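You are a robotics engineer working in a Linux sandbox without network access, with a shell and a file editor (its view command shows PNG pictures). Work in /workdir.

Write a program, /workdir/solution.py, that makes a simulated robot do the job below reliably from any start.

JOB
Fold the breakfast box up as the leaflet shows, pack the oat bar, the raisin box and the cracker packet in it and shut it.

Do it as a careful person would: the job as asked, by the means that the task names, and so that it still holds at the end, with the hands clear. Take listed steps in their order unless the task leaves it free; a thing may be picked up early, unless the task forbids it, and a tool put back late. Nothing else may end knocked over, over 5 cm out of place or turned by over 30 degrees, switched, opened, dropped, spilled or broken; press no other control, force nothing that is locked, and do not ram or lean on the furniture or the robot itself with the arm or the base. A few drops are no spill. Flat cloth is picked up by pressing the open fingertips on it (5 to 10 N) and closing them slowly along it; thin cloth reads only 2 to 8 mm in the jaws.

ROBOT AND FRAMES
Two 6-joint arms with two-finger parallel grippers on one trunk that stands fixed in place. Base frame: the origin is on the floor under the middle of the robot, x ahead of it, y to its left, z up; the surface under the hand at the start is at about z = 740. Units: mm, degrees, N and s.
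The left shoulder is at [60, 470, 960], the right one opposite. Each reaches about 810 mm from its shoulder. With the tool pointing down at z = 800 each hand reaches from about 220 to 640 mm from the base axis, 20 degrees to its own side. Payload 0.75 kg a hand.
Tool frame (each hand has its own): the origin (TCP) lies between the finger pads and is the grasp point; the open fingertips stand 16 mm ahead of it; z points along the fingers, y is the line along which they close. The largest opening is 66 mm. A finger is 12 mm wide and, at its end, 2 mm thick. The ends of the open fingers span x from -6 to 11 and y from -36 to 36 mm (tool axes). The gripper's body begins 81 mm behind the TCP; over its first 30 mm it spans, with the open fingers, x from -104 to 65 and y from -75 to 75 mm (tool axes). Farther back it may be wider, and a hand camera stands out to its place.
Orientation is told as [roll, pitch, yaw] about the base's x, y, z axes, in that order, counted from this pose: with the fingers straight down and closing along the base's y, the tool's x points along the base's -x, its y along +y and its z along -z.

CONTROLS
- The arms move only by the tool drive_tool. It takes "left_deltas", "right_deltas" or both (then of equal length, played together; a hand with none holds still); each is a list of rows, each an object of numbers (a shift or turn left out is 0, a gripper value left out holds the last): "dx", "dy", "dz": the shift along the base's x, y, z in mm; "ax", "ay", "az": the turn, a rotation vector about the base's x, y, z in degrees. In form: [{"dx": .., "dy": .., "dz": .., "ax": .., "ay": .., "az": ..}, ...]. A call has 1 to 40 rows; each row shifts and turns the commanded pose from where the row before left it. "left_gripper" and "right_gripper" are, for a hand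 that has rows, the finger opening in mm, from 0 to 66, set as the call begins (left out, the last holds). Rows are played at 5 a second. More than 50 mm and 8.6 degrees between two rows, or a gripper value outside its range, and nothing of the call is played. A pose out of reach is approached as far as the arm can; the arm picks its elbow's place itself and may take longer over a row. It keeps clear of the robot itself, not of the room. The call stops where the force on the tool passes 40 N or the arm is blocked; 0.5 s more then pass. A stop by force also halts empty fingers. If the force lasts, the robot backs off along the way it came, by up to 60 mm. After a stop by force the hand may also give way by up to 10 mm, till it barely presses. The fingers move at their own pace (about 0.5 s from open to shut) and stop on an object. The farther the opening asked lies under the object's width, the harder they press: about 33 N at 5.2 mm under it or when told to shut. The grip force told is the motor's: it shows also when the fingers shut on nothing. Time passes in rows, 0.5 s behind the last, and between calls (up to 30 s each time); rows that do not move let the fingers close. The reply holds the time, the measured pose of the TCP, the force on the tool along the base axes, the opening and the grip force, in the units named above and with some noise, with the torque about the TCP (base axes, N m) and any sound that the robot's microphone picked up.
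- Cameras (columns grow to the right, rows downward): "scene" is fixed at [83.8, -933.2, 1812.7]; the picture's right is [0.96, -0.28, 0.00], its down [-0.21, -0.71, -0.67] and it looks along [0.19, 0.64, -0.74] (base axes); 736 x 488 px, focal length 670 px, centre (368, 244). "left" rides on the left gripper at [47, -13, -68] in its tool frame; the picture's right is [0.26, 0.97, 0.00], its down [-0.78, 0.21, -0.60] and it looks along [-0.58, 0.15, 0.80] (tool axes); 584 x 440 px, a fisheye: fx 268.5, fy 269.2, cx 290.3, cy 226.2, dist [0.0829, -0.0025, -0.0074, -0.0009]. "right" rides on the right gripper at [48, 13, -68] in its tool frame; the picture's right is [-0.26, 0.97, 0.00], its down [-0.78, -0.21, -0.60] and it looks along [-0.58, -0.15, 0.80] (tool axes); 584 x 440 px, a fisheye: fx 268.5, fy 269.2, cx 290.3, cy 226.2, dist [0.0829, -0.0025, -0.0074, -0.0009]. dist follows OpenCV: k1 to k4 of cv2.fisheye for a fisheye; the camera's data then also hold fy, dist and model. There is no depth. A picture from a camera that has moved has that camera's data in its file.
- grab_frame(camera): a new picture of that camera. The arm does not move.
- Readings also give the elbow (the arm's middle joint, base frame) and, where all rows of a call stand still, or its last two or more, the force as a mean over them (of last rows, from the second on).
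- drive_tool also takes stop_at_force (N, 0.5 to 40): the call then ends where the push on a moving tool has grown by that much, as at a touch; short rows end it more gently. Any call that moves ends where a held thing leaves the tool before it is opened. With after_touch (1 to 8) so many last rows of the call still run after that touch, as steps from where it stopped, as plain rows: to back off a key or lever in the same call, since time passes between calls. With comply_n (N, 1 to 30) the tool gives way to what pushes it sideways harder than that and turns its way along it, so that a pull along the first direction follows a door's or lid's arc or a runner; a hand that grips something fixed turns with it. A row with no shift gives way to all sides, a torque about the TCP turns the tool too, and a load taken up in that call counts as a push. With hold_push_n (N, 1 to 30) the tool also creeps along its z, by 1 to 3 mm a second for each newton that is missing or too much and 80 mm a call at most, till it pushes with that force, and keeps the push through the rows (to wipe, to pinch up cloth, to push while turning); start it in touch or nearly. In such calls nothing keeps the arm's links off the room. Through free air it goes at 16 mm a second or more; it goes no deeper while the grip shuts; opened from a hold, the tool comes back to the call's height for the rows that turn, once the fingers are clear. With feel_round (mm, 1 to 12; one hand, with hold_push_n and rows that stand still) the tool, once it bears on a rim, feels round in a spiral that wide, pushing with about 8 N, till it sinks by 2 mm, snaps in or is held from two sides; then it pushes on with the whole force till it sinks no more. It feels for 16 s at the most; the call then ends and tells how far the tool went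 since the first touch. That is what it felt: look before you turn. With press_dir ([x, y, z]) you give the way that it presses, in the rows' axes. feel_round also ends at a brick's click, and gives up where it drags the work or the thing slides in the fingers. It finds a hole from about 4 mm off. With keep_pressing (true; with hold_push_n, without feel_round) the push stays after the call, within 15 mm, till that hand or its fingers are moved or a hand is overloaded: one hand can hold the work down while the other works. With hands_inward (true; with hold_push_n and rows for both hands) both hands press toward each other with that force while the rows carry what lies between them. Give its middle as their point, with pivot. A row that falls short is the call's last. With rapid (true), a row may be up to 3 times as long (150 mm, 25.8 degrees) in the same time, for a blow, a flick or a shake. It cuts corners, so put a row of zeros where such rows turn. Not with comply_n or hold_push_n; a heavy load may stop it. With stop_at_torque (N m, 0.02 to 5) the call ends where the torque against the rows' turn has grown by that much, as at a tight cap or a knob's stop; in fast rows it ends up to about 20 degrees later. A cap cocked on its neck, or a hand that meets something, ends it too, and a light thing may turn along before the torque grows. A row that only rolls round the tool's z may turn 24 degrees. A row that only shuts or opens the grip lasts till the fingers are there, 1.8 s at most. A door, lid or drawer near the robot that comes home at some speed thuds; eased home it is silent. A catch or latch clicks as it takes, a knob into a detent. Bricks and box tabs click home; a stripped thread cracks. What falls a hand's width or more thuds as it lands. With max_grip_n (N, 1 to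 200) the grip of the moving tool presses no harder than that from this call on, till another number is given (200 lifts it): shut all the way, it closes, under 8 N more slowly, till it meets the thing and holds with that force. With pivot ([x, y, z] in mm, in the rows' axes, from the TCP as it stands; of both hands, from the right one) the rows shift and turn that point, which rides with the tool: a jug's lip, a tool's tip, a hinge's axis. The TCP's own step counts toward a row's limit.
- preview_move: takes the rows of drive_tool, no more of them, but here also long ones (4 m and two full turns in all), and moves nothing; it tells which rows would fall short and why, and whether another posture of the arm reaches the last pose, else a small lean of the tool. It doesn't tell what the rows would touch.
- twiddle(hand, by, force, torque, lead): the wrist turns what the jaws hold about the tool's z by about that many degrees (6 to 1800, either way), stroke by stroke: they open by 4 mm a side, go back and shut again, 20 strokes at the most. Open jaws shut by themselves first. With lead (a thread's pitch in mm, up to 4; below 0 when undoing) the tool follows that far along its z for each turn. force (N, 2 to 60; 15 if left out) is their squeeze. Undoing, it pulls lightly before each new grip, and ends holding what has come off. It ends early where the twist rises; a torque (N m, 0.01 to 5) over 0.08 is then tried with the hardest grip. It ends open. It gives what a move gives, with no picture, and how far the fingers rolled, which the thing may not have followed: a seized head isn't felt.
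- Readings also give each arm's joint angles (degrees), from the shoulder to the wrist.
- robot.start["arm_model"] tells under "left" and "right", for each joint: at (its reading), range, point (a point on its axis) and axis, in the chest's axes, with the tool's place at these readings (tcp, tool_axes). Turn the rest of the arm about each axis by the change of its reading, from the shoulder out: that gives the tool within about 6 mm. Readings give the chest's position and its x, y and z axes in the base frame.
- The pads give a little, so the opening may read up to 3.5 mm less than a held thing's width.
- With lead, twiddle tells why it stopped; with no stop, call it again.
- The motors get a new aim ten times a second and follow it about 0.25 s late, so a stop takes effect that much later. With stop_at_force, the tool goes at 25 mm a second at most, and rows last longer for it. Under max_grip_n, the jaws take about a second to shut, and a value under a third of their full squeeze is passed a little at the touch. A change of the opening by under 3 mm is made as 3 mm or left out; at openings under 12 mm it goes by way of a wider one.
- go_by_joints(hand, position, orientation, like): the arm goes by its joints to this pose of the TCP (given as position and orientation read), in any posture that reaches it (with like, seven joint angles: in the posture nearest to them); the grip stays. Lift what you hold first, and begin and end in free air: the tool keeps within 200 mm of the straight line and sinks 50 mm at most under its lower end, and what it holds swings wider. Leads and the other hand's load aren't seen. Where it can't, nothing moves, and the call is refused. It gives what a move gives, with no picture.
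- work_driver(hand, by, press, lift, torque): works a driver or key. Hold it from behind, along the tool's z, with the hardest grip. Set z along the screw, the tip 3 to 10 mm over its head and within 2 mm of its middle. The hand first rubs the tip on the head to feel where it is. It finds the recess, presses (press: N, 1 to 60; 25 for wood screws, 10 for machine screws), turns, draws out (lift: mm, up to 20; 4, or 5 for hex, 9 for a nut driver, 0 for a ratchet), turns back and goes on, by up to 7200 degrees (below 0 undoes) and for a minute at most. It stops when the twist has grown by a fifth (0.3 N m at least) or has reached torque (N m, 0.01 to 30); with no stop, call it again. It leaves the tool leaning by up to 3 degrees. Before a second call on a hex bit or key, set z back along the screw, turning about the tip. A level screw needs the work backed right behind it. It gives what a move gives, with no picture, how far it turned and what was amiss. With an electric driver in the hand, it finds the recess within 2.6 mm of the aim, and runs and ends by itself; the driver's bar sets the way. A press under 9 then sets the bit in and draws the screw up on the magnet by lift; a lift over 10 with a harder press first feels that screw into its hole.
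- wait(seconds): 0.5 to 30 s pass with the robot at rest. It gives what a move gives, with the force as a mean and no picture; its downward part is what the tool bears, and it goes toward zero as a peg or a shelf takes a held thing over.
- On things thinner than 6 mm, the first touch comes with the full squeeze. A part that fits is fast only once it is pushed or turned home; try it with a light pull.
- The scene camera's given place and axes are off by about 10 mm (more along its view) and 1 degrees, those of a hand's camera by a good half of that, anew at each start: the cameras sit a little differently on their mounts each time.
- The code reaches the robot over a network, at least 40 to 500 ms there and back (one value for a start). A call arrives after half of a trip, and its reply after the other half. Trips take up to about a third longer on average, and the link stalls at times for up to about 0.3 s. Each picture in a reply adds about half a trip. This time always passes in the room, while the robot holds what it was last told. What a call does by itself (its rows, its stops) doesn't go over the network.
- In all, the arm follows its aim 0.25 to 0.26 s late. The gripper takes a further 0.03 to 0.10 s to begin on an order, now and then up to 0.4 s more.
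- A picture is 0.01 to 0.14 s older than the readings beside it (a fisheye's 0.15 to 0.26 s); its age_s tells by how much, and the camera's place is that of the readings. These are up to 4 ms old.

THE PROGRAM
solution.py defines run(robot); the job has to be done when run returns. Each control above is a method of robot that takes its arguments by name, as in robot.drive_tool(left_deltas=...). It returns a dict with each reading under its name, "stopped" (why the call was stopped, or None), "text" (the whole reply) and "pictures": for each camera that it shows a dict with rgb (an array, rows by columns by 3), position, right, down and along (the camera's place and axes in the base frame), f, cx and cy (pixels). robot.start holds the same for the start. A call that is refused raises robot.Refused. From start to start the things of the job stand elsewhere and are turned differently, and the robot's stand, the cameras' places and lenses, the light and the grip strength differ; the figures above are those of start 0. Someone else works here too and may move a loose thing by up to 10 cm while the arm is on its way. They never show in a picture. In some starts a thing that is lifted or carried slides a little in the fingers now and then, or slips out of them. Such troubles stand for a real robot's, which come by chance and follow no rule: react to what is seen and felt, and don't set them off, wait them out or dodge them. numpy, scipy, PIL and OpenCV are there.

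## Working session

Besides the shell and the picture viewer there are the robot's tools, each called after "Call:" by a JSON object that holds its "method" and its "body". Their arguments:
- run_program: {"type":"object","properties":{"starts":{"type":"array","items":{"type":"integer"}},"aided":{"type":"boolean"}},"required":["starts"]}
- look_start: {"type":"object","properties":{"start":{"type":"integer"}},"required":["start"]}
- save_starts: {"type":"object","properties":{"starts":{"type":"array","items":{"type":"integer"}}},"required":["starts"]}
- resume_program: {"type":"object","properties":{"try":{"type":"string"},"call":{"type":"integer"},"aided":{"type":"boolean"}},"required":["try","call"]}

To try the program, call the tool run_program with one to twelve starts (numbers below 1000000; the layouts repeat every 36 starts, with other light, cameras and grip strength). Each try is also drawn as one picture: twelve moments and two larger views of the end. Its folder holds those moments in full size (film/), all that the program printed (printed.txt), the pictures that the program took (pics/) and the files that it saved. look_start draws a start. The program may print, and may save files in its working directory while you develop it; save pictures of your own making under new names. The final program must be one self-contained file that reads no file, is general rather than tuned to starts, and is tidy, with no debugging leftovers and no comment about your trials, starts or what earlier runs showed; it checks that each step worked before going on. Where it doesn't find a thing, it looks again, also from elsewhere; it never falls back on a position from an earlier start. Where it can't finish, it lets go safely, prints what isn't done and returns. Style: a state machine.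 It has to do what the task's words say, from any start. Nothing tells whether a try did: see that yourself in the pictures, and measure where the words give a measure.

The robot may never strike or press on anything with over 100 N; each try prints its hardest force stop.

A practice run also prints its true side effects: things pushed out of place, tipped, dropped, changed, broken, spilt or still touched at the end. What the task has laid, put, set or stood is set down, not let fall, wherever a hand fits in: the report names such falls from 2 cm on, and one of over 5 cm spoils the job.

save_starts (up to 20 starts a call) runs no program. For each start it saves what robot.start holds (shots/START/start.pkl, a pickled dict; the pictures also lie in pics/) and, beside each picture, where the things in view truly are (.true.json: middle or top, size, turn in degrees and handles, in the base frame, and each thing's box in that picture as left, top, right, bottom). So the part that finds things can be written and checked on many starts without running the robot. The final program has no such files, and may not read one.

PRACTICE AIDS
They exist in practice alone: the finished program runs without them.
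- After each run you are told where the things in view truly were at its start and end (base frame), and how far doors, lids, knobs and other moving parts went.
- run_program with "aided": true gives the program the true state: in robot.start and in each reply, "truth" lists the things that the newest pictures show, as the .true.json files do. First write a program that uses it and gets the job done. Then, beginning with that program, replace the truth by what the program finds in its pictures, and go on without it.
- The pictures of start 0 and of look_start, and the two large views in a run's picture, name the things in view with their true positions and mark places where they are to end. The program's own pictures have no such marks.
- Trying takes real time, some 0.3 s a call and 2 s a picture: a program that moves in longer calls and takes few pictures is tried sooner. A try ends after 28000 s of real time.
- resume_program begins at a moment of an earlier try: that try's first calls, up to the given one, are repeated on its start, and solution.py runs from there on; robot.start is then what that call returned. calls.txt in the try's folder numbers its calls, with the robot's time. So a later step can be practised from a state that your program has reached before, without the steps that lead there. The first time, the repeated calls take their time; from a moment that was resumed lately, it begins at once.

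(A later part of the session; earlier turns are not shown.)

```bash
cd /workdir/dev; wc -l parts/*.py final.py; cat parts/6_job.py | sed -n 1,420p
```

```text
   237 parts/1_geo.py
   116 parts/2_box.py
   232 parts/3_vis.py
   155 parts/4_est.py
   247 parts/5_rig.py
   889 parts/6_job.py
  1876 final.py
  3752 total
# ---------------------------------------------------------------- the job

# Places of the box (x, y, yaw) at which the hands reach its parts.
SIDE_PLACE = {"near": (400, -55, 0), "far": (376, -52, 0)}
EAR_PLACE = {"near": (396, -45, 0), "far": (378, -48, 0)}
LID_PLACE = (386, 150, 0)
PLACE_TOLERANCE = (10, 14, 4)
# Parts of the table that have to be free of packets while the tray is folded, and while the lid is.
TRAY_ROOM = [rectangle((395, -200, 0), 340, 670), rectangle((388, 0, 0), 276, 420)]
LID_ROOM = TRAY_ROOM + [rectangle((388, 50, 0), 276, 500)]
WALL = 48.3
LID_FLAP = 39.6
BACK_CREASE = (0, -101.6, CARD / 2)
TRAY_WALLS = [(-96, 0, 90), (96, 0, 90), (0, 98.5, 0), (0, -101, 0)]
LOCKED_FRONT = {"front": 89.5, "top": 80.5, "inner": 99.0}

# Views (x, y, height, heading, lean, aside) from which the box and the packets are sought.
BOX_VIEWS = [{"left": (350, 230, 230, -90, 15), "right": (330, -190, 260, 0, 0)},
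             {"left": (300, 90, 190, -45, 15), "right": (380, -350, 180, 90, 12)},
             {"left": (420, 110, 170, -120, 20), "right": (300, -270, 170, 40, 15)},
             {"left": (330, 60, 210, 0, 0, -22), "right": (400, -330, 220, -20, -10, 10)}]
PACKET_VIEWS = [(330, 230, 270, 0, -5), (430, 330, 240, -90, -5), (400, 150, 230, -20, 10), (330, 330, 220, 0, -15),
                (420, 60, 200, -90, 15, -15)]
# Views of the blank at its first place that make the estimate of the arms sharp.
GAUGING_VIEWS = [{"left": (370, 120, 110, 0, 10, -15), "right": (380, -330, 130, 90, 30)},
                 {"left": (420, 150, 120, -90, 35), "right": (340, -240, 120, 0, 15, 10)},
                 {"left": (390, 110, 130, 90, -25), "right": (420, -260, 150, 90, -5, -15)},
                 {"left": (350, 130, 120, -30, -15), "right": (390, -230, 130, -90, -25)},
                 {"left": (400, 140, 140, -90, 5, 20), "right": (350, -260, 110, 60, 10, 20)}]

STEPS = {"find_box": "finding the box", "make_room": "moving the packets aside", "lay_out": "laying the blank out",
         "side_walls": "the side walls", "ears": "the ears", "front_wall": "the front wall",
         "move_tray": "moving the tray", "back_wall": "the back wall", "wings": "the lid's wings",
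         "tuck": "the lid's flap", "pack": "packing", "shut": "shutting the lid"}


def wall_grip(hand="left", end="near", height=25):
    """A hand's pose astride a side wall, in the box frame."""
    return slanted((96.5 * ENDS[end], -30 * SIDE[hand], height), 35 * SIDE[hand], X * SIDE[hand])


def reach_to(place, hand="left"):
    """How far a place on the table lies from a shoulder."""
    return np.linalg.norm(place[:2] - shoulder(hand)[:2])


class Job(Rig):
    """The state machine. Each state returns the name of the next one."""

    def __init__(self, robot):
        super().__init__(robot)
        self.state, self.attempts = "find_box", Counter()
        self.doubts, self.packets = {}, {}
        self.table_seen = np.zeros(len(NEAR_STRIP))
        self.fresh = self.alarmed = False

    def run(self):
        try:
            while self.state != "done":
                self.step()
            print("The box is folded, packed and shut.")
        except GiveUp as reason:
            self.let_go()
            left = list(STEPS.values())[list(STEPS).index(self.state):]
            print(f"Gave up ({reason}). Not done: {', '.join(left)}.")

    def step(self):
        try:
            self.state = getattr(self, self.state)()
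        except (Setback, self.robot.Refused) as reason:
            self.attempt("setbacks at " + STEPS[self.state], 8)
            print(f"Setback at {STEPS[self.state]}: {reason}")
            self.let_go()

    def attempt(self, name, limit):
        """Count a try; returns how many went before it."""
        self.attempts[name] += 1
        if self.attempts[name] > limit:
            raise GiveUp(f"{name}: {limit} tries")
        return self.attempts[name] - 1

    def let_go(self):
        """Open the fingers a little, and draw the hands back and up, or else lift them from the shoulder."""
        self.goal = {hand: self.at(hand) for hand in HANDS}
        self.fresh = False
        for hand, arm in self.arms.items():
            back = self.goal[hand] @ pose(position=-40 * Z)
            ways = ([back, raised(back, max(0, TABLE + self.headroom() - apply(back, TIP)[2]))],
                    [self.world.tool(hand, arm.q - (0, angle, 0, 0, 0, 0)) for angle in (4, 8, 12, 16)])
            for way in ways:
                try:
                    self.jaws(hand, min(OPEN, arm.width + 14))
                    self.go({hand: way}, push={hand: NO_PUSH}, step=20)
                    break
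                except (Setback, self.robot.Refused):
                    self.goal[hand] = self.at(hand)

    # -------------------------------------------------------------- looking

    def angle(self, crease):
        return self.world.angles()[crease]

    def headroom(self):
        """A height at which the fingertips pass over the box."""
        return max(110, box_outline(self.world.angles())[:, 2].max() + 45)

    def expect(self, doubts):
        """Note that the hands are about to change these creases: (expected, least, most) for each."""
        self.doubts.update(doubts)
        self.fresh = False

    def lookouts(self, turn):
        """Poses from which the hands see the whole box; each turn gives other ones."""
        rear = {"wings": -340, "tuck": -430}.get(self.state, -190)
        height, aside = max(200, self.headroom()), (0, -50, 40)[turn % 3]
        box = self.world.box()
        return {"left": box @ slanted((aside, 190, height), -20, X),
                "right": box @ slanted((aside, rear, height), 20, -X)}

    def survey(self):
        """Measure the box's place and the creases in doubt, unless nothing has been touched since the last time."""
        for turn in range(4):
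            if self.fresh:
                return
            self.travel(self.lookouts(turn), self.headroom(), grip=dict.fromkeys(HANDS, OPEN))
            pictures = [self.picture(hand) for hand in HANDS]
            self.world.loosen(10, 3)
            for name in self.world.loose_creases():
                self.world.set_crease(name, self.angle(name), 1.0 if name in SEEN_AGAINST_CARD else 3.0)
            if turn:
                self.world.loosen(60, 15)
                self.world.x[World.BOX] = self.world.search(pictures, self.world.place(), (100, 100, 20))
            if self.world.observe(pictures, self.doubts):
                self.doubts, self.fresh = {}, True
        if not self.fresh:
            raise Setback("the box is not made out")

    def glance(self, hand):
        """Make sure, from close by, that the box is still where it was, unless that has just been measured anew."""
        if self.alarmed:
            self.alarmed = False
            return
        pictures = [self.picture(hand)]
        pictures[0].card = pictures[0].card_seen(most_off_table=0)
        place, before = self.world.sketch(pictures, {}), self.world.place()
        coverage, outline = self.world.coverage(pictures), box_outline(self.world.angles())
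        if np.abs((place - before) / (1, 1, 0.25)).max() > 12 and \
                coverage(place, outline) - coverage(before, outline) > 600:
            self.alarmed = True
            raise Setback("the box has been moved")

    def seek_packet(self, name):
        """Find a packet, first where it was last seen, and measure its place from close by."""
        def look(view):
            self.travel({"left": view}, self.headroom(), grip={"left": OPEN})
            return name in self.note_packets(self.picture("left"))

        if name in self.packets and look(self.view_of(self.packets.pop(name))):
            return
        for view in PACKET_VIEWS:
            if look(facing(*view)):
                rough = self.packets.pop(name)
                if not look(self.view_of(rough)):
                    self.packets[name] = rough
                return
        raise Setback(f"the {name} is not found")

    def view_of(self, place):
        """A pose from which the left camera looks down on a place."""
        away = np.subtract(place[:2], shoulder("left")[:2])
        reach = np.linalg.norm(away)
        spot = shoulder("left")[:2] + unit(away) * min(reach, 540)
        return facing(max(spot[0], 290), spot[1], max(130, self.headroom()), bearing(away),
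                      np.interp(reach, (450, 680), (-8, 15)))

    def note_packets(self, picture):
        """Note the place of each packet that is new in the picture or has clearly moved; returns their names."""
        seen, camera = [], self.world.camera(picture)
        self.table_seen += bare_table(picture, camera, self.world.box() @ panel_poses(self.world.angles()))
        for name, packet in PACKETS.items():
            place, fit = find_packet(picture, camera, packet)
            if name in self.packets:
                news = fit > 0.88 and np.linalg.norm(place[:2] - self.packets[name][:2]) > 20
            else:
                news = fit > 0.65 and place[1] > -150
            if news:
                self.packets[name] = place
                seen.append(name)
        return seen

    def footprint(self, name, margin, place=None):
        packet = PACKETS[name]
        return rectangle(self.packets[name] if place is None else place,
                         packet.length + 2 * margin, packet.width + 2 * margin)

    def box_footprint(self, place=None):
        box = self.world.box() if place is None else on_table(*place)
        return apply(box, box_outline(self.world.angles()))[:, :2]

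    # -------------------------------------------------------------- the states

    def find_box(self):
        self.attempt("finding the box", 3)
        sightings = Counter()
        for views in BOX_VIEWS:
            self.travel({hand: facing(*view) for hand, view in views.items()}, 150, grip=dict.fromkeys(HANDS, OPEN))
            for hand in reversed(HANDS):
                pictures = [self.picture(hand)]
                if not sightings:
                    self.world.x[World.BOX] = self.world.search(pictures, np.array([390, -125, 0]), (100, 160, 28))
                if self.world.observe(pictures):
                    sightings[hand] += 1
        return "make_room" if min(sightings[hand] for hand in HANDS) >= 2 else "find_box"

    def make_room(self):
        return "make_room" if self.shift_a_packet(TRAY_ROOM) else "lay_out"

    def lay_out(self):
        self.survey_blank()
        if not self.bring_to(SIDE_PLACE["near"], "near"):
            return "lay_out"
        for views in GAUGING_VIEWS:
            self.travel({hand: facing(*view) for hand, view in views.items()}, 110)
            for hand in HANDS:
                self.world.observe([self.picture(hand)])
        self.fresh = False
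        return "side_walls"

    def side_walls(self):
        self.survey()
        for end in ENDS:
            if self.angle(end + " side") < 80:
                if self.bring_to(SIDE_PLACE[end], end):
                    self.attempt(end + " side wall", 9)
                    self.fold_side(end)
                return "side_walls"
        return "ears"

    def ears(self):
        self.survey()
        for end in ("far", "near"):
            for hand, name in (("right", end + " back ear"), ("left", end + " front ear")):
                if self.angle(name) < 72:
                    if self.bring_to(EAR_PLACE[end], end):
                        self.attempt(name, 6)
                        self.fold_ear(hand, end, name)
                    return "ears"
        return "front_wall"

    def front_wall(self):
        self.survey()
        front, top, inner = (self.angle(name) for name in ("front", "top", "inner"))
        if front > 80 and (self.clicks >= 2 or self.attempts["pressing the tabs home"] >= 3):
            for name, angle in LOCKED_FRONT.items():
                self.world.set_crease(name, angle, 0.05)
            return "move_tray"
        if not self.bring_to(EAR_PLACE["near"], "near", slack=1.5):
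            return "front_wall"
        self.attempt("front wall", 14)
        if front < 10 and 2 * front + top + inner < 5:
            self.expect({"inner": (9, 0, 30)})
            self.nip("left", "inner", 0, 45.3, inside=11, lean=12)
        elif top + inner < 35:
            self.break_wall_top()
        else:
            self.attempt("pressing the tabs home", 8)
            self.lock_front()
        return "front_wall"

    def move_tray(self):
        self.survey()
        if self.lies_at(LID_PLACE):
            return "back_wall"
        if not self.shift_a_packet(LID_ROOM):
            self.bring_to(LID_PLACE)
        return "move_tray"

    def back_wall(self):
        self.survey()
        if self.attempts["raised back wall"] and self.angle("back") > 14:
            return "wings"
        if self.bring_to(LID_PLACE):
            self.attempt("back wall", 8)
            if self.angle("back") + self.angle("lid") < 7:
                self.break_back_wall()
            else:
                self.raise_back_wall()
                self.attempts["raised back wall"] += 1
        return "back_wall"

    def wings(self):
        self.survey()
        for end in ENDS:
            if self.angle(end + " wing") < 82:
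                if self.bring_to(LID_PLACE, end, slack=1.2):
                    self.attempt(end + " wing", 8)
                    if self.angle(end + " wing") < 8:
                        self.start_wing(end)
                    else:
                        self.fold_wing(end)
                return "wings"
        return "tuck"

    def tuck(self):
        self.survey()
        if self.angle("back") < 12:
            return "back_wall"
        if self.angle("tuck") > 40:
            return "pack"
        if self.bring_to(LID_PLACE):
            self.attempt("the lid's flap", 6)
            self.fold_tuck()
        return "tuck"

    def pack(self):
        self.survey()
        for name in PACKETS:
            if not self.is_packed(name):
                self.attempt("packing the " + name, 6)
                self.seek_packet(name)
                if not self.is_packed(name):
                    self.move_packet(name, raised(on_table(*self.berth(name)), CARD))
                self.fresh = False
                return "pack"
        return "shut"

    def shut(self):
        self.survey()
        if self.angle("back") > 78 and self.angle("back") + self.angle("lid") > 174:
            return "done"
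        if self.angle("back") + self.angle("lid") > 60 or self.bring_to(LID_PLACE, slack=1.5):
            self.attempt("shutting the lid", 6)
            self.shut_lid()
        return "shut"

    # -------------------------------------------------------------- moving the box

    def lies_at(self, place, slack=1.0):
        return (np.abs(self.world.place() - place) < slack * np.array(PLACE_TOLERANCE)).all()

    def bring_to(self, place, end=None, slack=1.0):
        """Move the box to a place; True if it lay there already. Creases at the near end need the table under them."""
        if end == "near":
            place = (max(place[0], NEAR_STRIP[self.table_seen < 0].max(initial=0) + 126), *place[1:])
        if self.lies_at(place, slack):
            return True
        self.attempt("placing the box for " + STEPS[self.state], 14)
        self.move_box(place)
        return False

    def survey_blank(self):
        """Measure the flat blank's place, wherever on the table it lies."""
        self.travel({hand: facing(*view) for hand, view in BOX_VIEWS[1].items()}, 110)
        pictures = [self.picture(hand) for hand in HANDS]
        self.world.loosen(10, 3)
        if not self.world.observe(pictures):
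            self.world.loosen(60, 15)
            self.world.x[World.BOX] = self.world.search(pictures, self.world.place(), (100, 100, 20))
            if not self.world.observe(pictures):
                raise Setback("the box is not made out")

    def pressing_pose(self, hand, point, height, width, path):
        """The fingertips press on a point of a path, and lean away from the shoulder as far as reach needs."""
        def lean(at):
            return np.interp(reach_to(at, hand), (510, 570, 660, 720), (0, 15, 33, 45))

        heading = bearing(np.mean(path, 0)[:2] - shoulder(hand)[:2]) if max(map(lean, path)) else 0
        return seated(facing(*point[:2], 0, heading, lean(point)), width, height)

    def drag_blank(self, target):
        start = self.world.place()
        across = np.clip(400 - apply(self.world.box(), (0, -165, 0))[0], -70, 70)
        spots = {"left": (0, 170, 0), "right": (across, -165, 0)}
        paths = {hand: [apply(on_table(*place), spots[hand]) for place in (start, target)] for hand in HANDS}

        def tool_at(place, height):
            return {hand: self.pressing_pose(hand, apply(on_table(*place), spots[hand]), CARD + height, 10, paths[hand])
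                    for hand in HANDS}

        self.expect({})
        self.travel(tool_at(start, 40), 110, grip=dict.fromkeys(HANDS, 10))
        self.glance("left")
        self.drag(tool_at, start, target, 8)
        self.world.x[World.BOX] = target

    def take_wall(self, hand, grip):
        tool = self.world.box() @ grip
        self.travel({hand: raised(tool, 55)}, self.headroom(), grip={hand: 34})
        self.glance(hand)
        self.glide({hand: tool}, step=20)
        self.jaws(hand, 0)

    def leave_wall(self, hand):
        self.go({hand: self.goal[hand]}, push={hand: NO_PUSH})
        self.jaws(hand, 34)
        self.go({hand: raised(self.goal[hand], 70)})

    def move_box(self, target):
        """Slide the box by a side wall that stands and is in reach, or else under the fingertips."""
        hands = HANDS if self.angle("back") < 10 else ["left"]
        for hand, grip in [(hand, wall_grip(hand, end)) for hand in hands for end in ENDS
                           if self.angle(end + " side") > 70]:
            start, end = self.world.box() @ grip, on_table(*target) @ grip
            if self.margin(hand, [start, end]) > 3 and self.can_reach(hand, start, self.headroom()):
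                self.expect({})
                self.take_wall(hand, grip)
                self.go({hand: end}, step=15, turn=3, rest=1)
                self.world.x[World.BOX] = target
                return self.leave_wall(hand)
        if self.angle("front") > 10:
            raise Setback("no wall of the box is in reach")
        return self.drag_blank(target)

    # -------------------------------------------------------------- moving the packets

    def in_the_way(self, name, room, place=None):
        areas = room + [np.vstack([self.box_footprint(), self.box_footprint(SIDE_PLACE["near"])])]
        return any(overlap(self.footprint(name, 0, place), area) for area in areas)

    def crowded(self, name, outline):
```

```bash
cd /workdir/dev; sed -n 420,889p parts/6_job.py
```

```text
    def crowded(self, name, outline):
        """Whether an outline on the table meets another packet or a wall of the tray."""
        things = [self.footprint(other, 0) for other in self.packets if other != name]
        if self.angle("front") > 60:
            things += [rectangle(self.in_tray(wall), 197, 12) for wall in TRAY_WALLS]
        return any(overlap(outline, thing) for thing in things)

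    def in_tray(self, place):
        """A place in the box frame as a place on the table."""
        return np.r_[apply(self.world.box(), (*place[:2], 0))[:2], place[2] + self.world.place()[2]]

    def berth(self, name):
        return self.in_tray(PACKETS[name].berth)

    def is_packed(self, name):
        """Whether the packet lies in the tray and leaves room for those that come after it."""
        if name not in self.packets:
            return False
        corners = np.column_stack([self.footprint(name, 0), np.full(4, TABLE)])
        later = list(PACKETS)[list(PACKETS).index(name) + 1:]
        return np.abs(apply(inverse(self.world.box()), corners)[:, :2]).max() < 83 and \
            not any(overlap(corners[:, :2], self.footprint(other, 7, self.berth(other))) for other in later)

    def shift_a_packet(self, room):
        """Move one packet out of the room that the box needs; False if none is left in it."""
        for name in PACKETS:
            if name not in self.packets or self.state == "move_tray":
                self.seek_packet(name)
        blocking = sorted((name for name in PACKETS if self.in_the_way(name, room)),
                          key=lambda name: reach_to(self.packets[name]))
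        for name in blocking:
            if self.free_spot(name, room):
                self.attempt("moving the " + name, 8)
                self.seek_packet(name)
                spot = self.free_spot(name, room)
                if spot and self.in_the_way(name, room):
                    self.move_packet(name, on_table(*spot))
                return True
        if blocking:
            raise GiveUp(f"no free place for the {blocking[0]}")
        return False

    def free_spot(self, name, room):
        """A place on the table, out of the way, where the packet is easy to grasp again; None if there is none."""
        spots = [(x, y, yaw) for x in range(600, 340, -10) for y in range(350, 180, -10) for yaw in (0, 90)]
        for areas, margin in ((LID_ROOM, 24), (LID_ROOM, 14), (room, 14)):
            for spot in sorted(spots, key=lambda spot: spot[0] - 2 * spot[1]):
                outline = self.footprint(name, 0, spot)
                if outline[:, 0].min() > 315 and outline[:, 1].max() < 372 and reach_to(spot) < 570 \
                        and not self.crowded(name, self.footprint(name, margin, spot)) \
                        and not self.in_the_way(name, areas, spot):
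                    return spot
        return None

    def plan_grasp(self, name, destination):
        """The left hand's poses for taking the packet and for setting it down, and its opening; None if there are none."""
        openings = [opening for opening in PACKETS[name].width + np.array([22, 12])
                    if not self.crowded(name, rectangle(self.packets[name], 20, min(opening, OPEN) + 12))]
        if not openings:
            return None
        plans = []
        for lean in (0, 10, -10, 20, -20):
            for closing in (Y, -Y):
                grasp = frame((0, 0, 0), (sin(lean), 0, -cos(lean)), closing) @ pose(position=10 * Z)
                grasp = raised(seated(raised(grasp, TABLE), 0, 4), -TABLE)
                for turn in (0, 180):
                    take, leave = on_table(*self.packets[name]) @ grasp, destination @ pose(rot(Z, turn)) @ grasp
                    margin = self.margin("left", [take, raised(take, 110), leave, raised(leave, 110)])
                    if margin > 5:
                        swing = abs(self.joints("left", take) - self.joints("left", leave))[5]
                        plans.append((abs(lean) / 4 + swing / 60 - min(margin, 15), take, leave))
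        refused = []
        for _, take, leave in sorted(plans, key=lambda plan: plan[0]):
            if not any(np.allclose(take, other) for other in refused):
                if self.can_reach("left", take, 110):
                    return take, leave, openings[0]
                refused.append(take)
        return None

    def nudge_packet(self, name):
        """Draw a packet that cannot be grasped where it lies toward the middle of the left hand's reach."""
        start = self.packets[name]
        ends = [start + (far * cos(way), far * sin(way), 0) for far in (25, 45, 70, 100, 130) for way in range(0, 360, 15)]

        def cost(end):
            swept = np.vstack([self.footprint(name, -3, start), self.footprint(name, 3, end)])
            blocked = 2 * self.crowded(name, swept) + self.crowded(name, rectangle(end, 20, PACKETS[name].width + 36)) \
                + (overlap(self.footprint(name, 0, end), self.box_footprint()) and self.state != "pack")
            too_far = max(0, reach_to(end) - 550)
            return 500 * blocked + 3 * too_far + 3 * max(0, 295 - end[0]) + 3 * max(0, end[1] - max(340, start[1])) \
                + np.linalg.norm(end - start)

        end = min(ends, key=cost)

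        def tool_at(place, height):
            return {"left": self.pressing_pose("left", place, PACKETS[name].height + height, 14, [start, end])}

        self.travel(tool_at(start, 30), self.headroom(), grip={"left": 14})
        self.drag(tool_at, start, end, 7)
        self.packets[name] = end

    def hover(self, name, destination):
        """Bring the open hand over a packet and look at it again; returns the plan for moving it, if there is one."""
        for _ in range(3):
            start, plan = self.packets[name], self.plan_grasp(name, destination)
            if plan is None:
                return None
            take, leave, opening = plan
            self.travel({"left": raised(take, 60)}, self.headroom(), grip={"left": opening})
            del self.packets[name]
            if name not in self.note_packets(self.picture("left")):
                break
            shift = np.r_[self.packets[name][:2] - start[:2], wrap(self.packets[name][2] - start[2], 180)]
            if np.linalg.norm(shift[:2]) < 15 and abs(shift[2]) < 12:
                return on_table(*start + shift) @ inverse(on_table(*start)) @ take, leave
        raise Setback(f"the {name} has been moved")

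    def move_packet(self, name, destination):
        packet, plan = PACKETS[name], self.hover(name, destination)
        if plan is None:
            return self.nudge_packet(name)
        take, leave = plan
        self.glide({"left": raised(take, 26)}, step=20)
        self.go({"left": take}, step=7, rest=1)
        self.jaws("left", 0, force=10)
        if abs(self.arms["left"].width - packet.width + 1) > 5:
            raise Setback(f"the {name} is not in the fingers")
        try:
            self.set_down(packet, leave)
        except Setback:
            self.goal["left"] = self.at("left")
            self.set_down(packet, take)
            raise
        self.packets[name] = np.r_[destination[:2, 3], bearing(destination[:2, 0])]
        self.seek_packet(name)

    def set_down(self, packet, tool):
        """Carry the packet in the left hand to this pose and let go of it there."""
        self.travel({"left": raised(tool, 14)}, 70 if self.state == "pack" else 32)
        if self.arms["left"].width > packet.width - 8:
            self.go({"left": tool}, step=6, rest=1)
        self.jaws("left", packet.width + 10)
        self.go({"left": raised(tool, 70)}, step=25)

    # -------------------------------------------------------------- folding

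    def holding_pose(self, hand, spot, height, lean, width, closing):
        return seated(self.world.box() @ slanted((*spot, 0), SIDE[hand] * lean, closing), width, height)

    def hold_down(self, hand, spot, lean, width, closing):
        """Press the box's floor on the table with both fingertips."""
        def tool(height):
            return {hand: self.holding_pose(hand, spot, height, lean, width, closing)}

        self.travel(tool(70), self.headroom(), grip={hand: width})
        self.glance(hand)
        self.glide(tool(12), step=20)
        self.go(tool(CARD), push={hand: -13 * Z}, step=6)

    def let_up(self, hand):
        self.go({hand: raised(self.goal[hand], 80)}, push={hand: NO_PUSH}, step=25)

    def flap_frame(self, hand, name, station, lean):
        """The frame on a flap's crease, the hand's closing sense in it and its lean along the crease."""
        edge = self.world.box() @ crease_frame(name, station)
        sense = -np.sign(edge[0, 0]) if hand == "right" else 1.0
        aside = Y * np.tan(np.radians(lean)) * np.sign(edge[:3, 1] @ (edge[:3, 3] - shoulder(hand)))
        return edge, sense, aside

    def nip(self, hand, name, station, length, inside=8, roll=36, lean=0):
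        """Start a flat flap: one fingertip stands behind its crease, the other takes its edge up as the hand rolls."""
        edge, sense, aside = self.flap_frame(hand, name, station, lean)
        width = min(OPEN, length + inside + 7)
        level = -np.degrees(2.6 / width)

        def tool(height, angle, opening):
            return edge @ frame((-inside, 0, height + 5 * sin(lean)), aside + (sin(angle), 0, -cos(angle)),
                                sense * np.array([cos(angle), 0, sin(angle)]), -sense * opening / 2)

        self.travel({hand: tool(28, level, width)}, self.headroom(), grip={hand: width})
        self.glance(hand)
        self.glide({hand: tool(10, level, width)}, step=8)
        self.go({hand: tool(CARD, level, width)}, push={hand: -8 * Z}, step=5)
        self.go({hand: [tool(CARD, level, width - 2), tool(CARD, level, width - 5)]},
                push={hand: -15 * Z}, grip={hand: width - 4})
        self.press(hand, 20)
        self.jaws(hand, length - 8, force=18)
        width = self.arms[hand].width
        self.go({hand: tool(CARD, roll, width - 2)}, turn=7.5)
        self.go({hand: [tool(12, roll, width), tool(45, roll - 10, width)]},
                grip={hand: self.arms[hand].width + 3}, push={hand: NO_PUSH}, step=25)

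    def swing(self, hand, tool, normal, stages):
        """Push a flap round its crease in stages, each time as hard as it takes."""
        force = 7.0
        for low, high in zip(stages, stages[1:]):
            self.go({hand: [tool(angle) for angle in np.linspace(low, high, int((high - low) / 10) + 2)[1:]]},
                    push={hand: force * normal(high)}, step=10)
            self.insist(hand)
            force = np.clip(self.arms[hand].push @ normal(high), 4, 16)

    def sweep(self, name, station, length, top, lean):
        """Fold a started flap far over with the outer finger of the right hand, so that it springs back upright."""
        edge, sense, aside = self.flap_frame("right", name, station, lean)

        def finger(out, height):
            return edge @ frame((out, 0, height + 1), aside + (-sin(5), 0, -cos(5)), sense * X, sense * 30)

        def tool(angle):
            if angle <= 90:
                return finger((length - 2) * cos(angle) + 1.5 * sin(angle), max(1, (length - 6) * sin(angle) - 6))
            return finger((length - 9) * cos(angle) + 1.5 * sin(angle), 1.5 + (length - 9) * sin(angle) - 1.5 * cos(angle))

        def normal(angle):
            return edge[:3, :3] @ ((-sin(angle), 0, cos(angle)) if angle > 90 else -X)

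        start = self.angle(name)
        self.travel({"right": finger(length + 10, length + 15)}, 70, grip={"right": 60})
        self.glide({"right": finger(length + 8, 12)}, step=15)
        self.go({"right": finger(length + 5, 0)}, step=6)
        if start < 20:
            self.go({"right": finger((length - 2) * cos(start), 0)}, push={"right": 9 * normal(start)}, step=4, rest=1)
        self.swing("right", tool, normal, [start] + [a for a in (35, 65, 95, 120, 140, 158) if start < a < top - 5] + [top])
        back = [tool(angle) for angle in np.linspace(top, 90, 5)] + [finger(10, length - 8), finger(25, length + 25)]
        self.go({"right": back}, push={"right": NO_PUSH}, step=20)

    def fold_side(self, end):
        name, s = end + " side", ENDS[end]
        station = {"near": -40, "far": -78}[end]
        if self.angle(name) < (20 if self.attempts.pop("sweeping the " + name, 0) else 5):
            self.expect({name: (12, 0, 36)})
            return self.nip("right", name, station, WALL)
        self.attempts["sweeping the " + name] += 1
        self.expect({name: (87, 0, 105), end + " front ear": (-38, -60, 30), end + " back ear": (-38, -60, 30)})
        self.hold_down("left", {"near": (40, -10), "far": (-40, -45)}[end], 30, 40, X)
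        self.sweep(name, station, WALL, 172, 13)
        self.let_up("left")

    def fold_ear(self, hand, end, name):
        """Turn an ear in with a finger and pinch it toward its side wall, so that it springs back square."""
        box, s, holder = self.world.box(), -SIDE[hand], OTHER[hand]

        def tool(out, along, opening, height=22):
            return box @ slanted((ENDS[end] * (out + opening / 2), s * along, height), -22 * s, -X * s)

        def arc(angle, opening, height=22):
            out = 96.5 - 36 * sin(angle) + 12 * max(0, cos(angle)) + 6 * (angle < -60)
            return tool(out, 98.2 + 36 * cos(angle) + 6 * sin(max(angle, 0)), opening, height)

        self.expect({name: (87, -45, 120)})
        self.take_wall(holder, wall_grip(holder, end, 14))
        self.go({holder: self.goal[holder]}, push={holder: -10 * Z})
        self.travel({hand: arc(-65, 0, 75)}, 75, grip={hand: 0})
        self.glide({hand: arc(-65, 0)}, step=25)
        self.go({hand: [arc(angle, 0) for angle in np.linspace(-50, 0, 4)] + [arc(40, 54)]}, step=15)
        self.jaws(hand, 54)
        self.go({hand: [arc(angle, 54) for angle in np.linspace(55, 135, 7)]}, step=15)
        self.go({hand: tool(84, 60, 14)}, grip={hand: 14}, rest=3, step=15)
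        self.go({hand: [tool(36, 60, OPEN)] * 3 + [tool(36, 70, OPEN, 75)]}, grip={hand: OPEN}, step=15)
        self.leave_wall(holder)

    def at_front(self, along, height, lean, finger=0.0):
        """The left hand's pose on the box's middle line, closing across the front wall and leaning toward the back."""
        return self.world.box() @ slanted((0, along, height), -lean, Y, finger)

    def in_box(self, along, up):
        """A force that lies in the box's middle plane."""
        return self.world.box()[:3, :3] @ (0, along, up)

    def break_wall_top(self):
        """Raise the front wall, pinch it at its upper crease and bend the wall's top over."""
        def wedge(along, height, lean=40):
            return self.at_front(along, height, lean, 20)

        def pinch(angle, lean):
            return self.at_front(101.6 + 48.1 * cos(angle) - sin(lean), 1.5 + 48.1 * sin(angle) - cos(lean), lean)

        self.expect({"front": (29, 0, 60), "top": (42, 0, 81)})
        self.hold_down("right", (0, -45), 20, 50, X)
        self.travel({"left": wedge(212, 40)}, self.headroom(), grip={"left": 40})
        self.glide({"left": wedge(210, 12)}, step=15)
        self.go({"left": wedge(204, 1.5)}, step=6)
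        self.go({"left": [wedge(196, 2), wedge(186, 6), wedge(170, 12), wedge(153, 19)]},
                push={"left": self.in_box(-4, 1)}, step=8)
        self.go({"left": [wedge(101.6 + 50 * cos(angle), 1.5 + 50 * sin(angle), lean)
                          for angle, lean in ((30, 38), (45, 32), (60, 22), (78, 10))]},
                push={"left": self.in_box(-3, 0)}, step=10)
        self.go({"left": pinch(80, 10)}, grip={"left": 12}, push={"left": NO_PUSH}, rest=2)
        self.jaws("left", 0)
        self.go({"left": [pinch(70, 8), pinch(55, 2)]}, push={"left": self.in_box(2, -5)}, step=10)
        self.go({"left": [pinch(40, -8), pinch(25, -17), pinch(10, -25)]}, step=10)
        self.go({"left": [pinch(25, -15), pinch(38, -15)]}, push={"left": NO_PUSH}, step=10)
        self.go({"left": pinch(38, -15)}, grip={"left": 39}, rest=2)
        self.go({"left": [self.at_front(128, 85, -15), self.at_front(128, 110, 0)]})
        self.let_up("right")

    def lock_front(self):
        """Roll the inner wall over the ears, pinch the double wall and press its tabs into their slots."""
        def rear_finger(along, height, lean, opening=39):
            return self.at_front(along, height, lean, -opening / 2)

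        self.expect({"front": (90, 21, 99), "top": (82, 22, 100), "inner": (98, 2, 110)})
        self.hold_down("right", (0, -45), 22, 50, X)
        self.travel({"left": rear_finger(160, 105, 15)}, self.headroom(), grip={"left": 39})
        self.glide({"left": rear_finger(160, 60, 38)})
        self.go({"left": [rear_finger(along, height, 38) for along, height in ((140, 64), (118, 68), (95, 67), (75, 61))]},
                push={"left": self.in_box(-3, -2)}, step=12)
        self.go({"left": [rear_finger(66, 47, 22), rear_finger(66, 30, 5)]}, push={"left": -6 * Z}, step=6)
        self.go({"left": rear_finger(70.5, 19, -12)}, push={"left": self.in_box(1, -5)}, step=6)
        self.go({"left": self.at_front(102, 16, -15)}, grip={"left": 0}, push={"left": -2 * Z}, rest=4, step=14)
        self.go({"left": rear_finger(93, 14, 0, 9)}, push={"left": -8 * Z}, rest=1)
        self.go({"left": rear_finger(93, 13, -14, 13)}, push={"left": -12 * Z}, rest=2)
        self.go({"left": self.at_front(98, 15, 0)}, grip={"left": 30}, push={"left": NO_PUSH}, rest=2)
        self.go({"left": [self.at_front(98, 22, 0), self.at_front(98, 90, 0)]}, grip={"left": 60})
        self.let_up("right")

    def rod(self, point, lean=45):
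        """The right hand's pose with its shut fingers on a point, coming from behind the box."""
        return self.world.box() @ slanted(point, lean, -X)

    def on_lid(self, back, lid, out, off=4.0, lean=52):
        """The right hand's pose on the lid's outer face, so far out from its crease."""
        panel = panel_poses({"back": back, "lid": lid})[NAMES.index("lid")]
        return self.rod(apply(panel, (0, -149.7 - out, CARD / 2 - off)), lean)

    def break_back_wall(self):
        """Hold the back wall down and tilt the tray up from it; the lid then stands off the table."""
        def tilted(angle):
            return self.world.box() @ turn_about(BACK_CREASE, X, angle) @ wall_grip()

        self.expect({"back": (14, 0, 39), "lid": (0, -21, 21)})
        self.take_wall("left", wall_grip())
        self.travel({"right": self.rod((0, -122, 40), 40)}, 110, grip={"right": 0})
        self.glide({"right": self.rod((0, -122, 17), 40)}, step=15)
        self.go({"right": self.rod((0, -122, 6), 40)}, push={"right": -14 * Z}, step=6)
        self.go({"left": [tilted(angle) for angle in np.r_[np.linspace(4, 55, 15), np.linspace(55, 20, 6)]]})
        self.go({"right": self.rod((0, -160, 90), 40)}, push={"right": NO_PUSH})
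        self.go({"left": [tilted(angle) for angle in np.linspace(15, 0, 4)]})
        self.leave_wall("left")

    def raise_back_wall(self):
        def tool(angle, out=218):
            return self.on_lid(angle, 0, out, lean=np.interp(angle, (40, 90), (50, 40)))

        start = self.angle("back") + self.angle("lid")
        self.expect({"back": (23, 0, 60), "lid": (0, -21, 21)})
        self.hold_down("left", (0, 0), 20, 40, -X)
        self.travel({"right": tool(max(start - 6, 2), 262)}, self.headroom(), grip={"right": 0})
        self.glide({"right": tool(max(start - 5, 2), 222)}, step=15)
        self.go({"right": [tool(angle) for angle in np.linspace(start, 90, 16)]})
        self.go({"right": [tool(angle) for angle in np.linspace(90, 30, 10)] + [tool(20), tool(16, 272)]})
        self.let_up("left")

    def pin_pose(self, spot, angle, off=0.0):
        """The left hand's pose on the lid, which it has brought down to this angle."""
        out = -101.6 - spot[1]
        return self.holding_pose("left", (spot[0], -101.6 - out * cos(angle)), CARD + out * sin(angle) + off, 30, 40, X)

    def lower_lid(self, spot, angle):
        start = self.angle("back") + self.angle("lid")
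        self.travel({"left": self.pin_pose(spot, start, 30), "right": self.rod((0, -430, 180), 20)}, self.headroom(),
                    grip={"left": 40})
        self.glide({"left": [self.pin_pose(spot, a) for a in np.linspace(start, angle, 4)]}, step=20)

    def release_lid(self, spot):
        rise = [self.pin_pose(spot, angle) for angle in (8, 16, 24)] + [self.pin_pose(spot, 24, 70)]
        self.go({"left": rise}, push={"left": NO_PUSH}, step=20)

    def pin_lid(self, spot):
        self.go({"left": self.pin_pose(spot, 0)}, push={"left": -15 * Z}, step=6)

    def start_wing(self, end):
        """Tip the box till its lid lies flat, hold a wing down and roll the box up from it."""
        s, tip = ENDS[end], self.angle("back") + 2
        ahead, lean = {"near": ((0, 0.06, -1), 32), "far": ((-0.2, 0.35, -0.92), 45)}[end]
        grip = slanted((-96.5 * s, 0, 25), -lean, X)

        def tool(height):
            return self.world.box() @ frame((103 * s, -280, height), ahead, -X)

        def held(pitch, roll):
            return self.world.box() @ turn_about((94 * s, 0, 0), Y * s, roll) @ turn_about(BACK_CREASE, X, pitch) @ grip

        self.expect({"back": (self.angle("back"), 0, 45), "lid": (0, -21, 21), end + " wing": (15, 0, 45)})
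        self.take_wall("left", grip)
        self.go({"left": [held(pitch, 0) for pitch in np.linspace(0, tip, 7)]})
        self.travel({"right": tool(40)}, 110, grip={"right": 0})
        self.glide({"right": tool(16)}, step=15)
        self.go({"right": tool(5)}, push={"right": -19 * Z}, step=6)
        self.go({"left": [held(tip, roll) for roll in np.r_[np.linspace(3, 42, 12), np.linspace(42, 20, 5)]]})
        self.go({"right": [tool(40), tool(140)]}, push={"right": NO_PUSH}, step=30)
        self.go({"left": [held(tip * share, 20 * share) for share in np.linspace(0.85, 0, 7)]})
        self.leave_wall("left")

    def fold_wing(self, end):
        name, spot = end + " wing", (-45 * ENDS[end], -228)
        self.expect({"back": (self.angle("back"), 0, 45), "lid": (0, -21, 21), name: (92, 0, 120)})
        self.lower_lid(spot, 4)
        self.pin_lid(spot)
        self.travel({"right": self.rod((0, -400, 130), 12)}, 110, grip={"right": OPEN})
        for crease in ("back", "lid"):
            self.world.set_crease(crease, 0, 0.05)
        self.world.loosen(4, 1.5)
        if not self.world.observe([self.picture("right")], panels=("lid", "tuck", "near wing", "far wing")):
            raise Setback("the lid is not made out")
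        self.sweep(name, -262, LID_FLAP, 172, 15)
        self.travel({"right": self.rod((0, -430, 130), 12)}, 110)
        self.release_lid(spot)

    def fold_tuck(self):
        """Bring the fingertips under the lid's flap before the lid is quite down, and push the flap up."""
        def tool(angle):
            return self.rod((0, -343.2 - 29 * cos(angle) - 4 * sin(angle), max(1.5 + 29 * sin(angle) - 3 * cos(angle), 5)))

        spot = (0, -215)
        self.expect({"back": (self.angle("back"), 0, 45), "lid": (0, -21, 21), "tuck": (62, 0, 99)})
        self.lower_lid(spot, 10)
        self.travel({"right": self.rod((0, -425, 25))}, 100, grip={"right": 0})
        self.glide({"right": [self.rod((0, -400, 8)), self.rod((0, -372, 7))]}, step=12)
        self.pin_lid(spot)
        self.swing("right", tool, lambda angle: self.in_box(sin(angle), cos(angle)), (20, 60, 95, 120))
        self.go({"right": [tool(angle) for angle in (100, 80, 60)] + [self.rod((0, -450, 60))]},
                push={"right": NO_PUSH}, step=20)
        self.release_lid(spot)

    def claw(self, lid, flap, out=29):
        """The left hand's pose with one fingertip on the lid and one on its flap, which points the given way."""
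        crease = np.array([-102 + 193.5 * sin(lid), 49.6 + 193.5 * cos(lid)])
        offset = out * np.array([sin(flap), cos(flap)]) + 1.5 * np.array([-cos(flap), sin(flap)])
        depth = 1.5 - offset @ (-cos(lid), sin(lid))
        return self.at_front(*crease + offset, np.degrees(np.arcsin(depth / 50)) - (90 - lid), 25)

    def shut_lid(self):
        """The right hand brings the lid over; the left one bends the flap in behind the front wall and presses."""
        back, lid = self.angle("back"), self.angle("lid")
        self.expect({"back": (88, 10, 97), "lid": (92, -10, 98), "tuck": (86, 50, 110)})
        stop = self.at_front(107, 30, 40)
        self.travel({"left": self.at_front(130, 55, 40)}, self.headroom(), grip={"left": 0})
        self.glance("left")
        self.glide({"left": stop}, step=15)
        if back + lid < 60:
            self.travel({"right": self.on_lid(back - 8, lid, 250)}, self.headroom(), grip={"right": 0})
            self.glide({"right": self.on_lid(back - 5, lid, 178)}, step=15)
            self.go({"right": [self.on_lid(angle, 0, 178) for angle in np.linspace(back + lid, 80, 10)]})
            self.go({"right": self.on_lid(82, 0, 100)}, step=25)
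            back, lid = 90, 0
        else:
            self.travel({"right": self.on_lid(back, lid, 100, 40)}, self.headroom(), grip={"right": 0})
        for shares in ((0, 0.17, 0.33), (0.5, 0.66), (0.8, 0.92, 1)):
            stages = [(back + (90 - back) * min(1, 2 * share), lid + (73 - lid) * share) for share in shares]
            self.go({"right": [self.on_lid(*stage, 100, lean=54) for stage in stages]},
                    push={"right": self.in_box(3 * cos(stages[-1][1]), -3 * sin(stages[-1][1]))}, step=12)
        self.glide({"left": [self.at_front(140, 45, 30), self.at_front(150, 135, 10)]})
        self.glide({"left": [raised(self.claw(75, 112), height) for height in (35, 15)]}, grip={"left": 50})
        self.go({"left": self.claw(75, 112)}, step=8)
        self.glide({"right": [self.on_lid(90, 73, 90, 22, 54), self.rod((0, -130, 70), 50), self.rod((0, -125, 32))]},
                   push={"right": NO_PUSH}, step=25)
        self.go({"right": self.rod((0, -106, 32))}, push={"right": self.in_box(3, 0)}, step=8)
        self.go({"left": [self.claw(75, flap) for flap in (130, 150, 165, 178)]}, push={"left": self.in_box(-5, 0)}, step=8)
        self.go({"left": self.claw(80, 178, 26)}, push={"left": self.in_box(-4, -3)}, step=8)
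        self.go({"left": [self.at_front(55, 76, 5, -25), self.at_front(68, 70, 0, -25)]}, push={"left": -2 * Z}, step=8)
        self.go({"left": self.at_front(68, 50, 0, -25)}, push={"left": -12 * Z}, step=6)
        self.go({"left": self.at_front(68, 110, 0, -25), "right": self.rod((0, -140, 50))},
                push=dict.fromkeys(HANDS, NO_PUSH), step=15)
        for crease in ("back", "lid"):
            self.world.set_crease(crease, 70, 3.0)


def run(robot):
    Job(robot).run()
```

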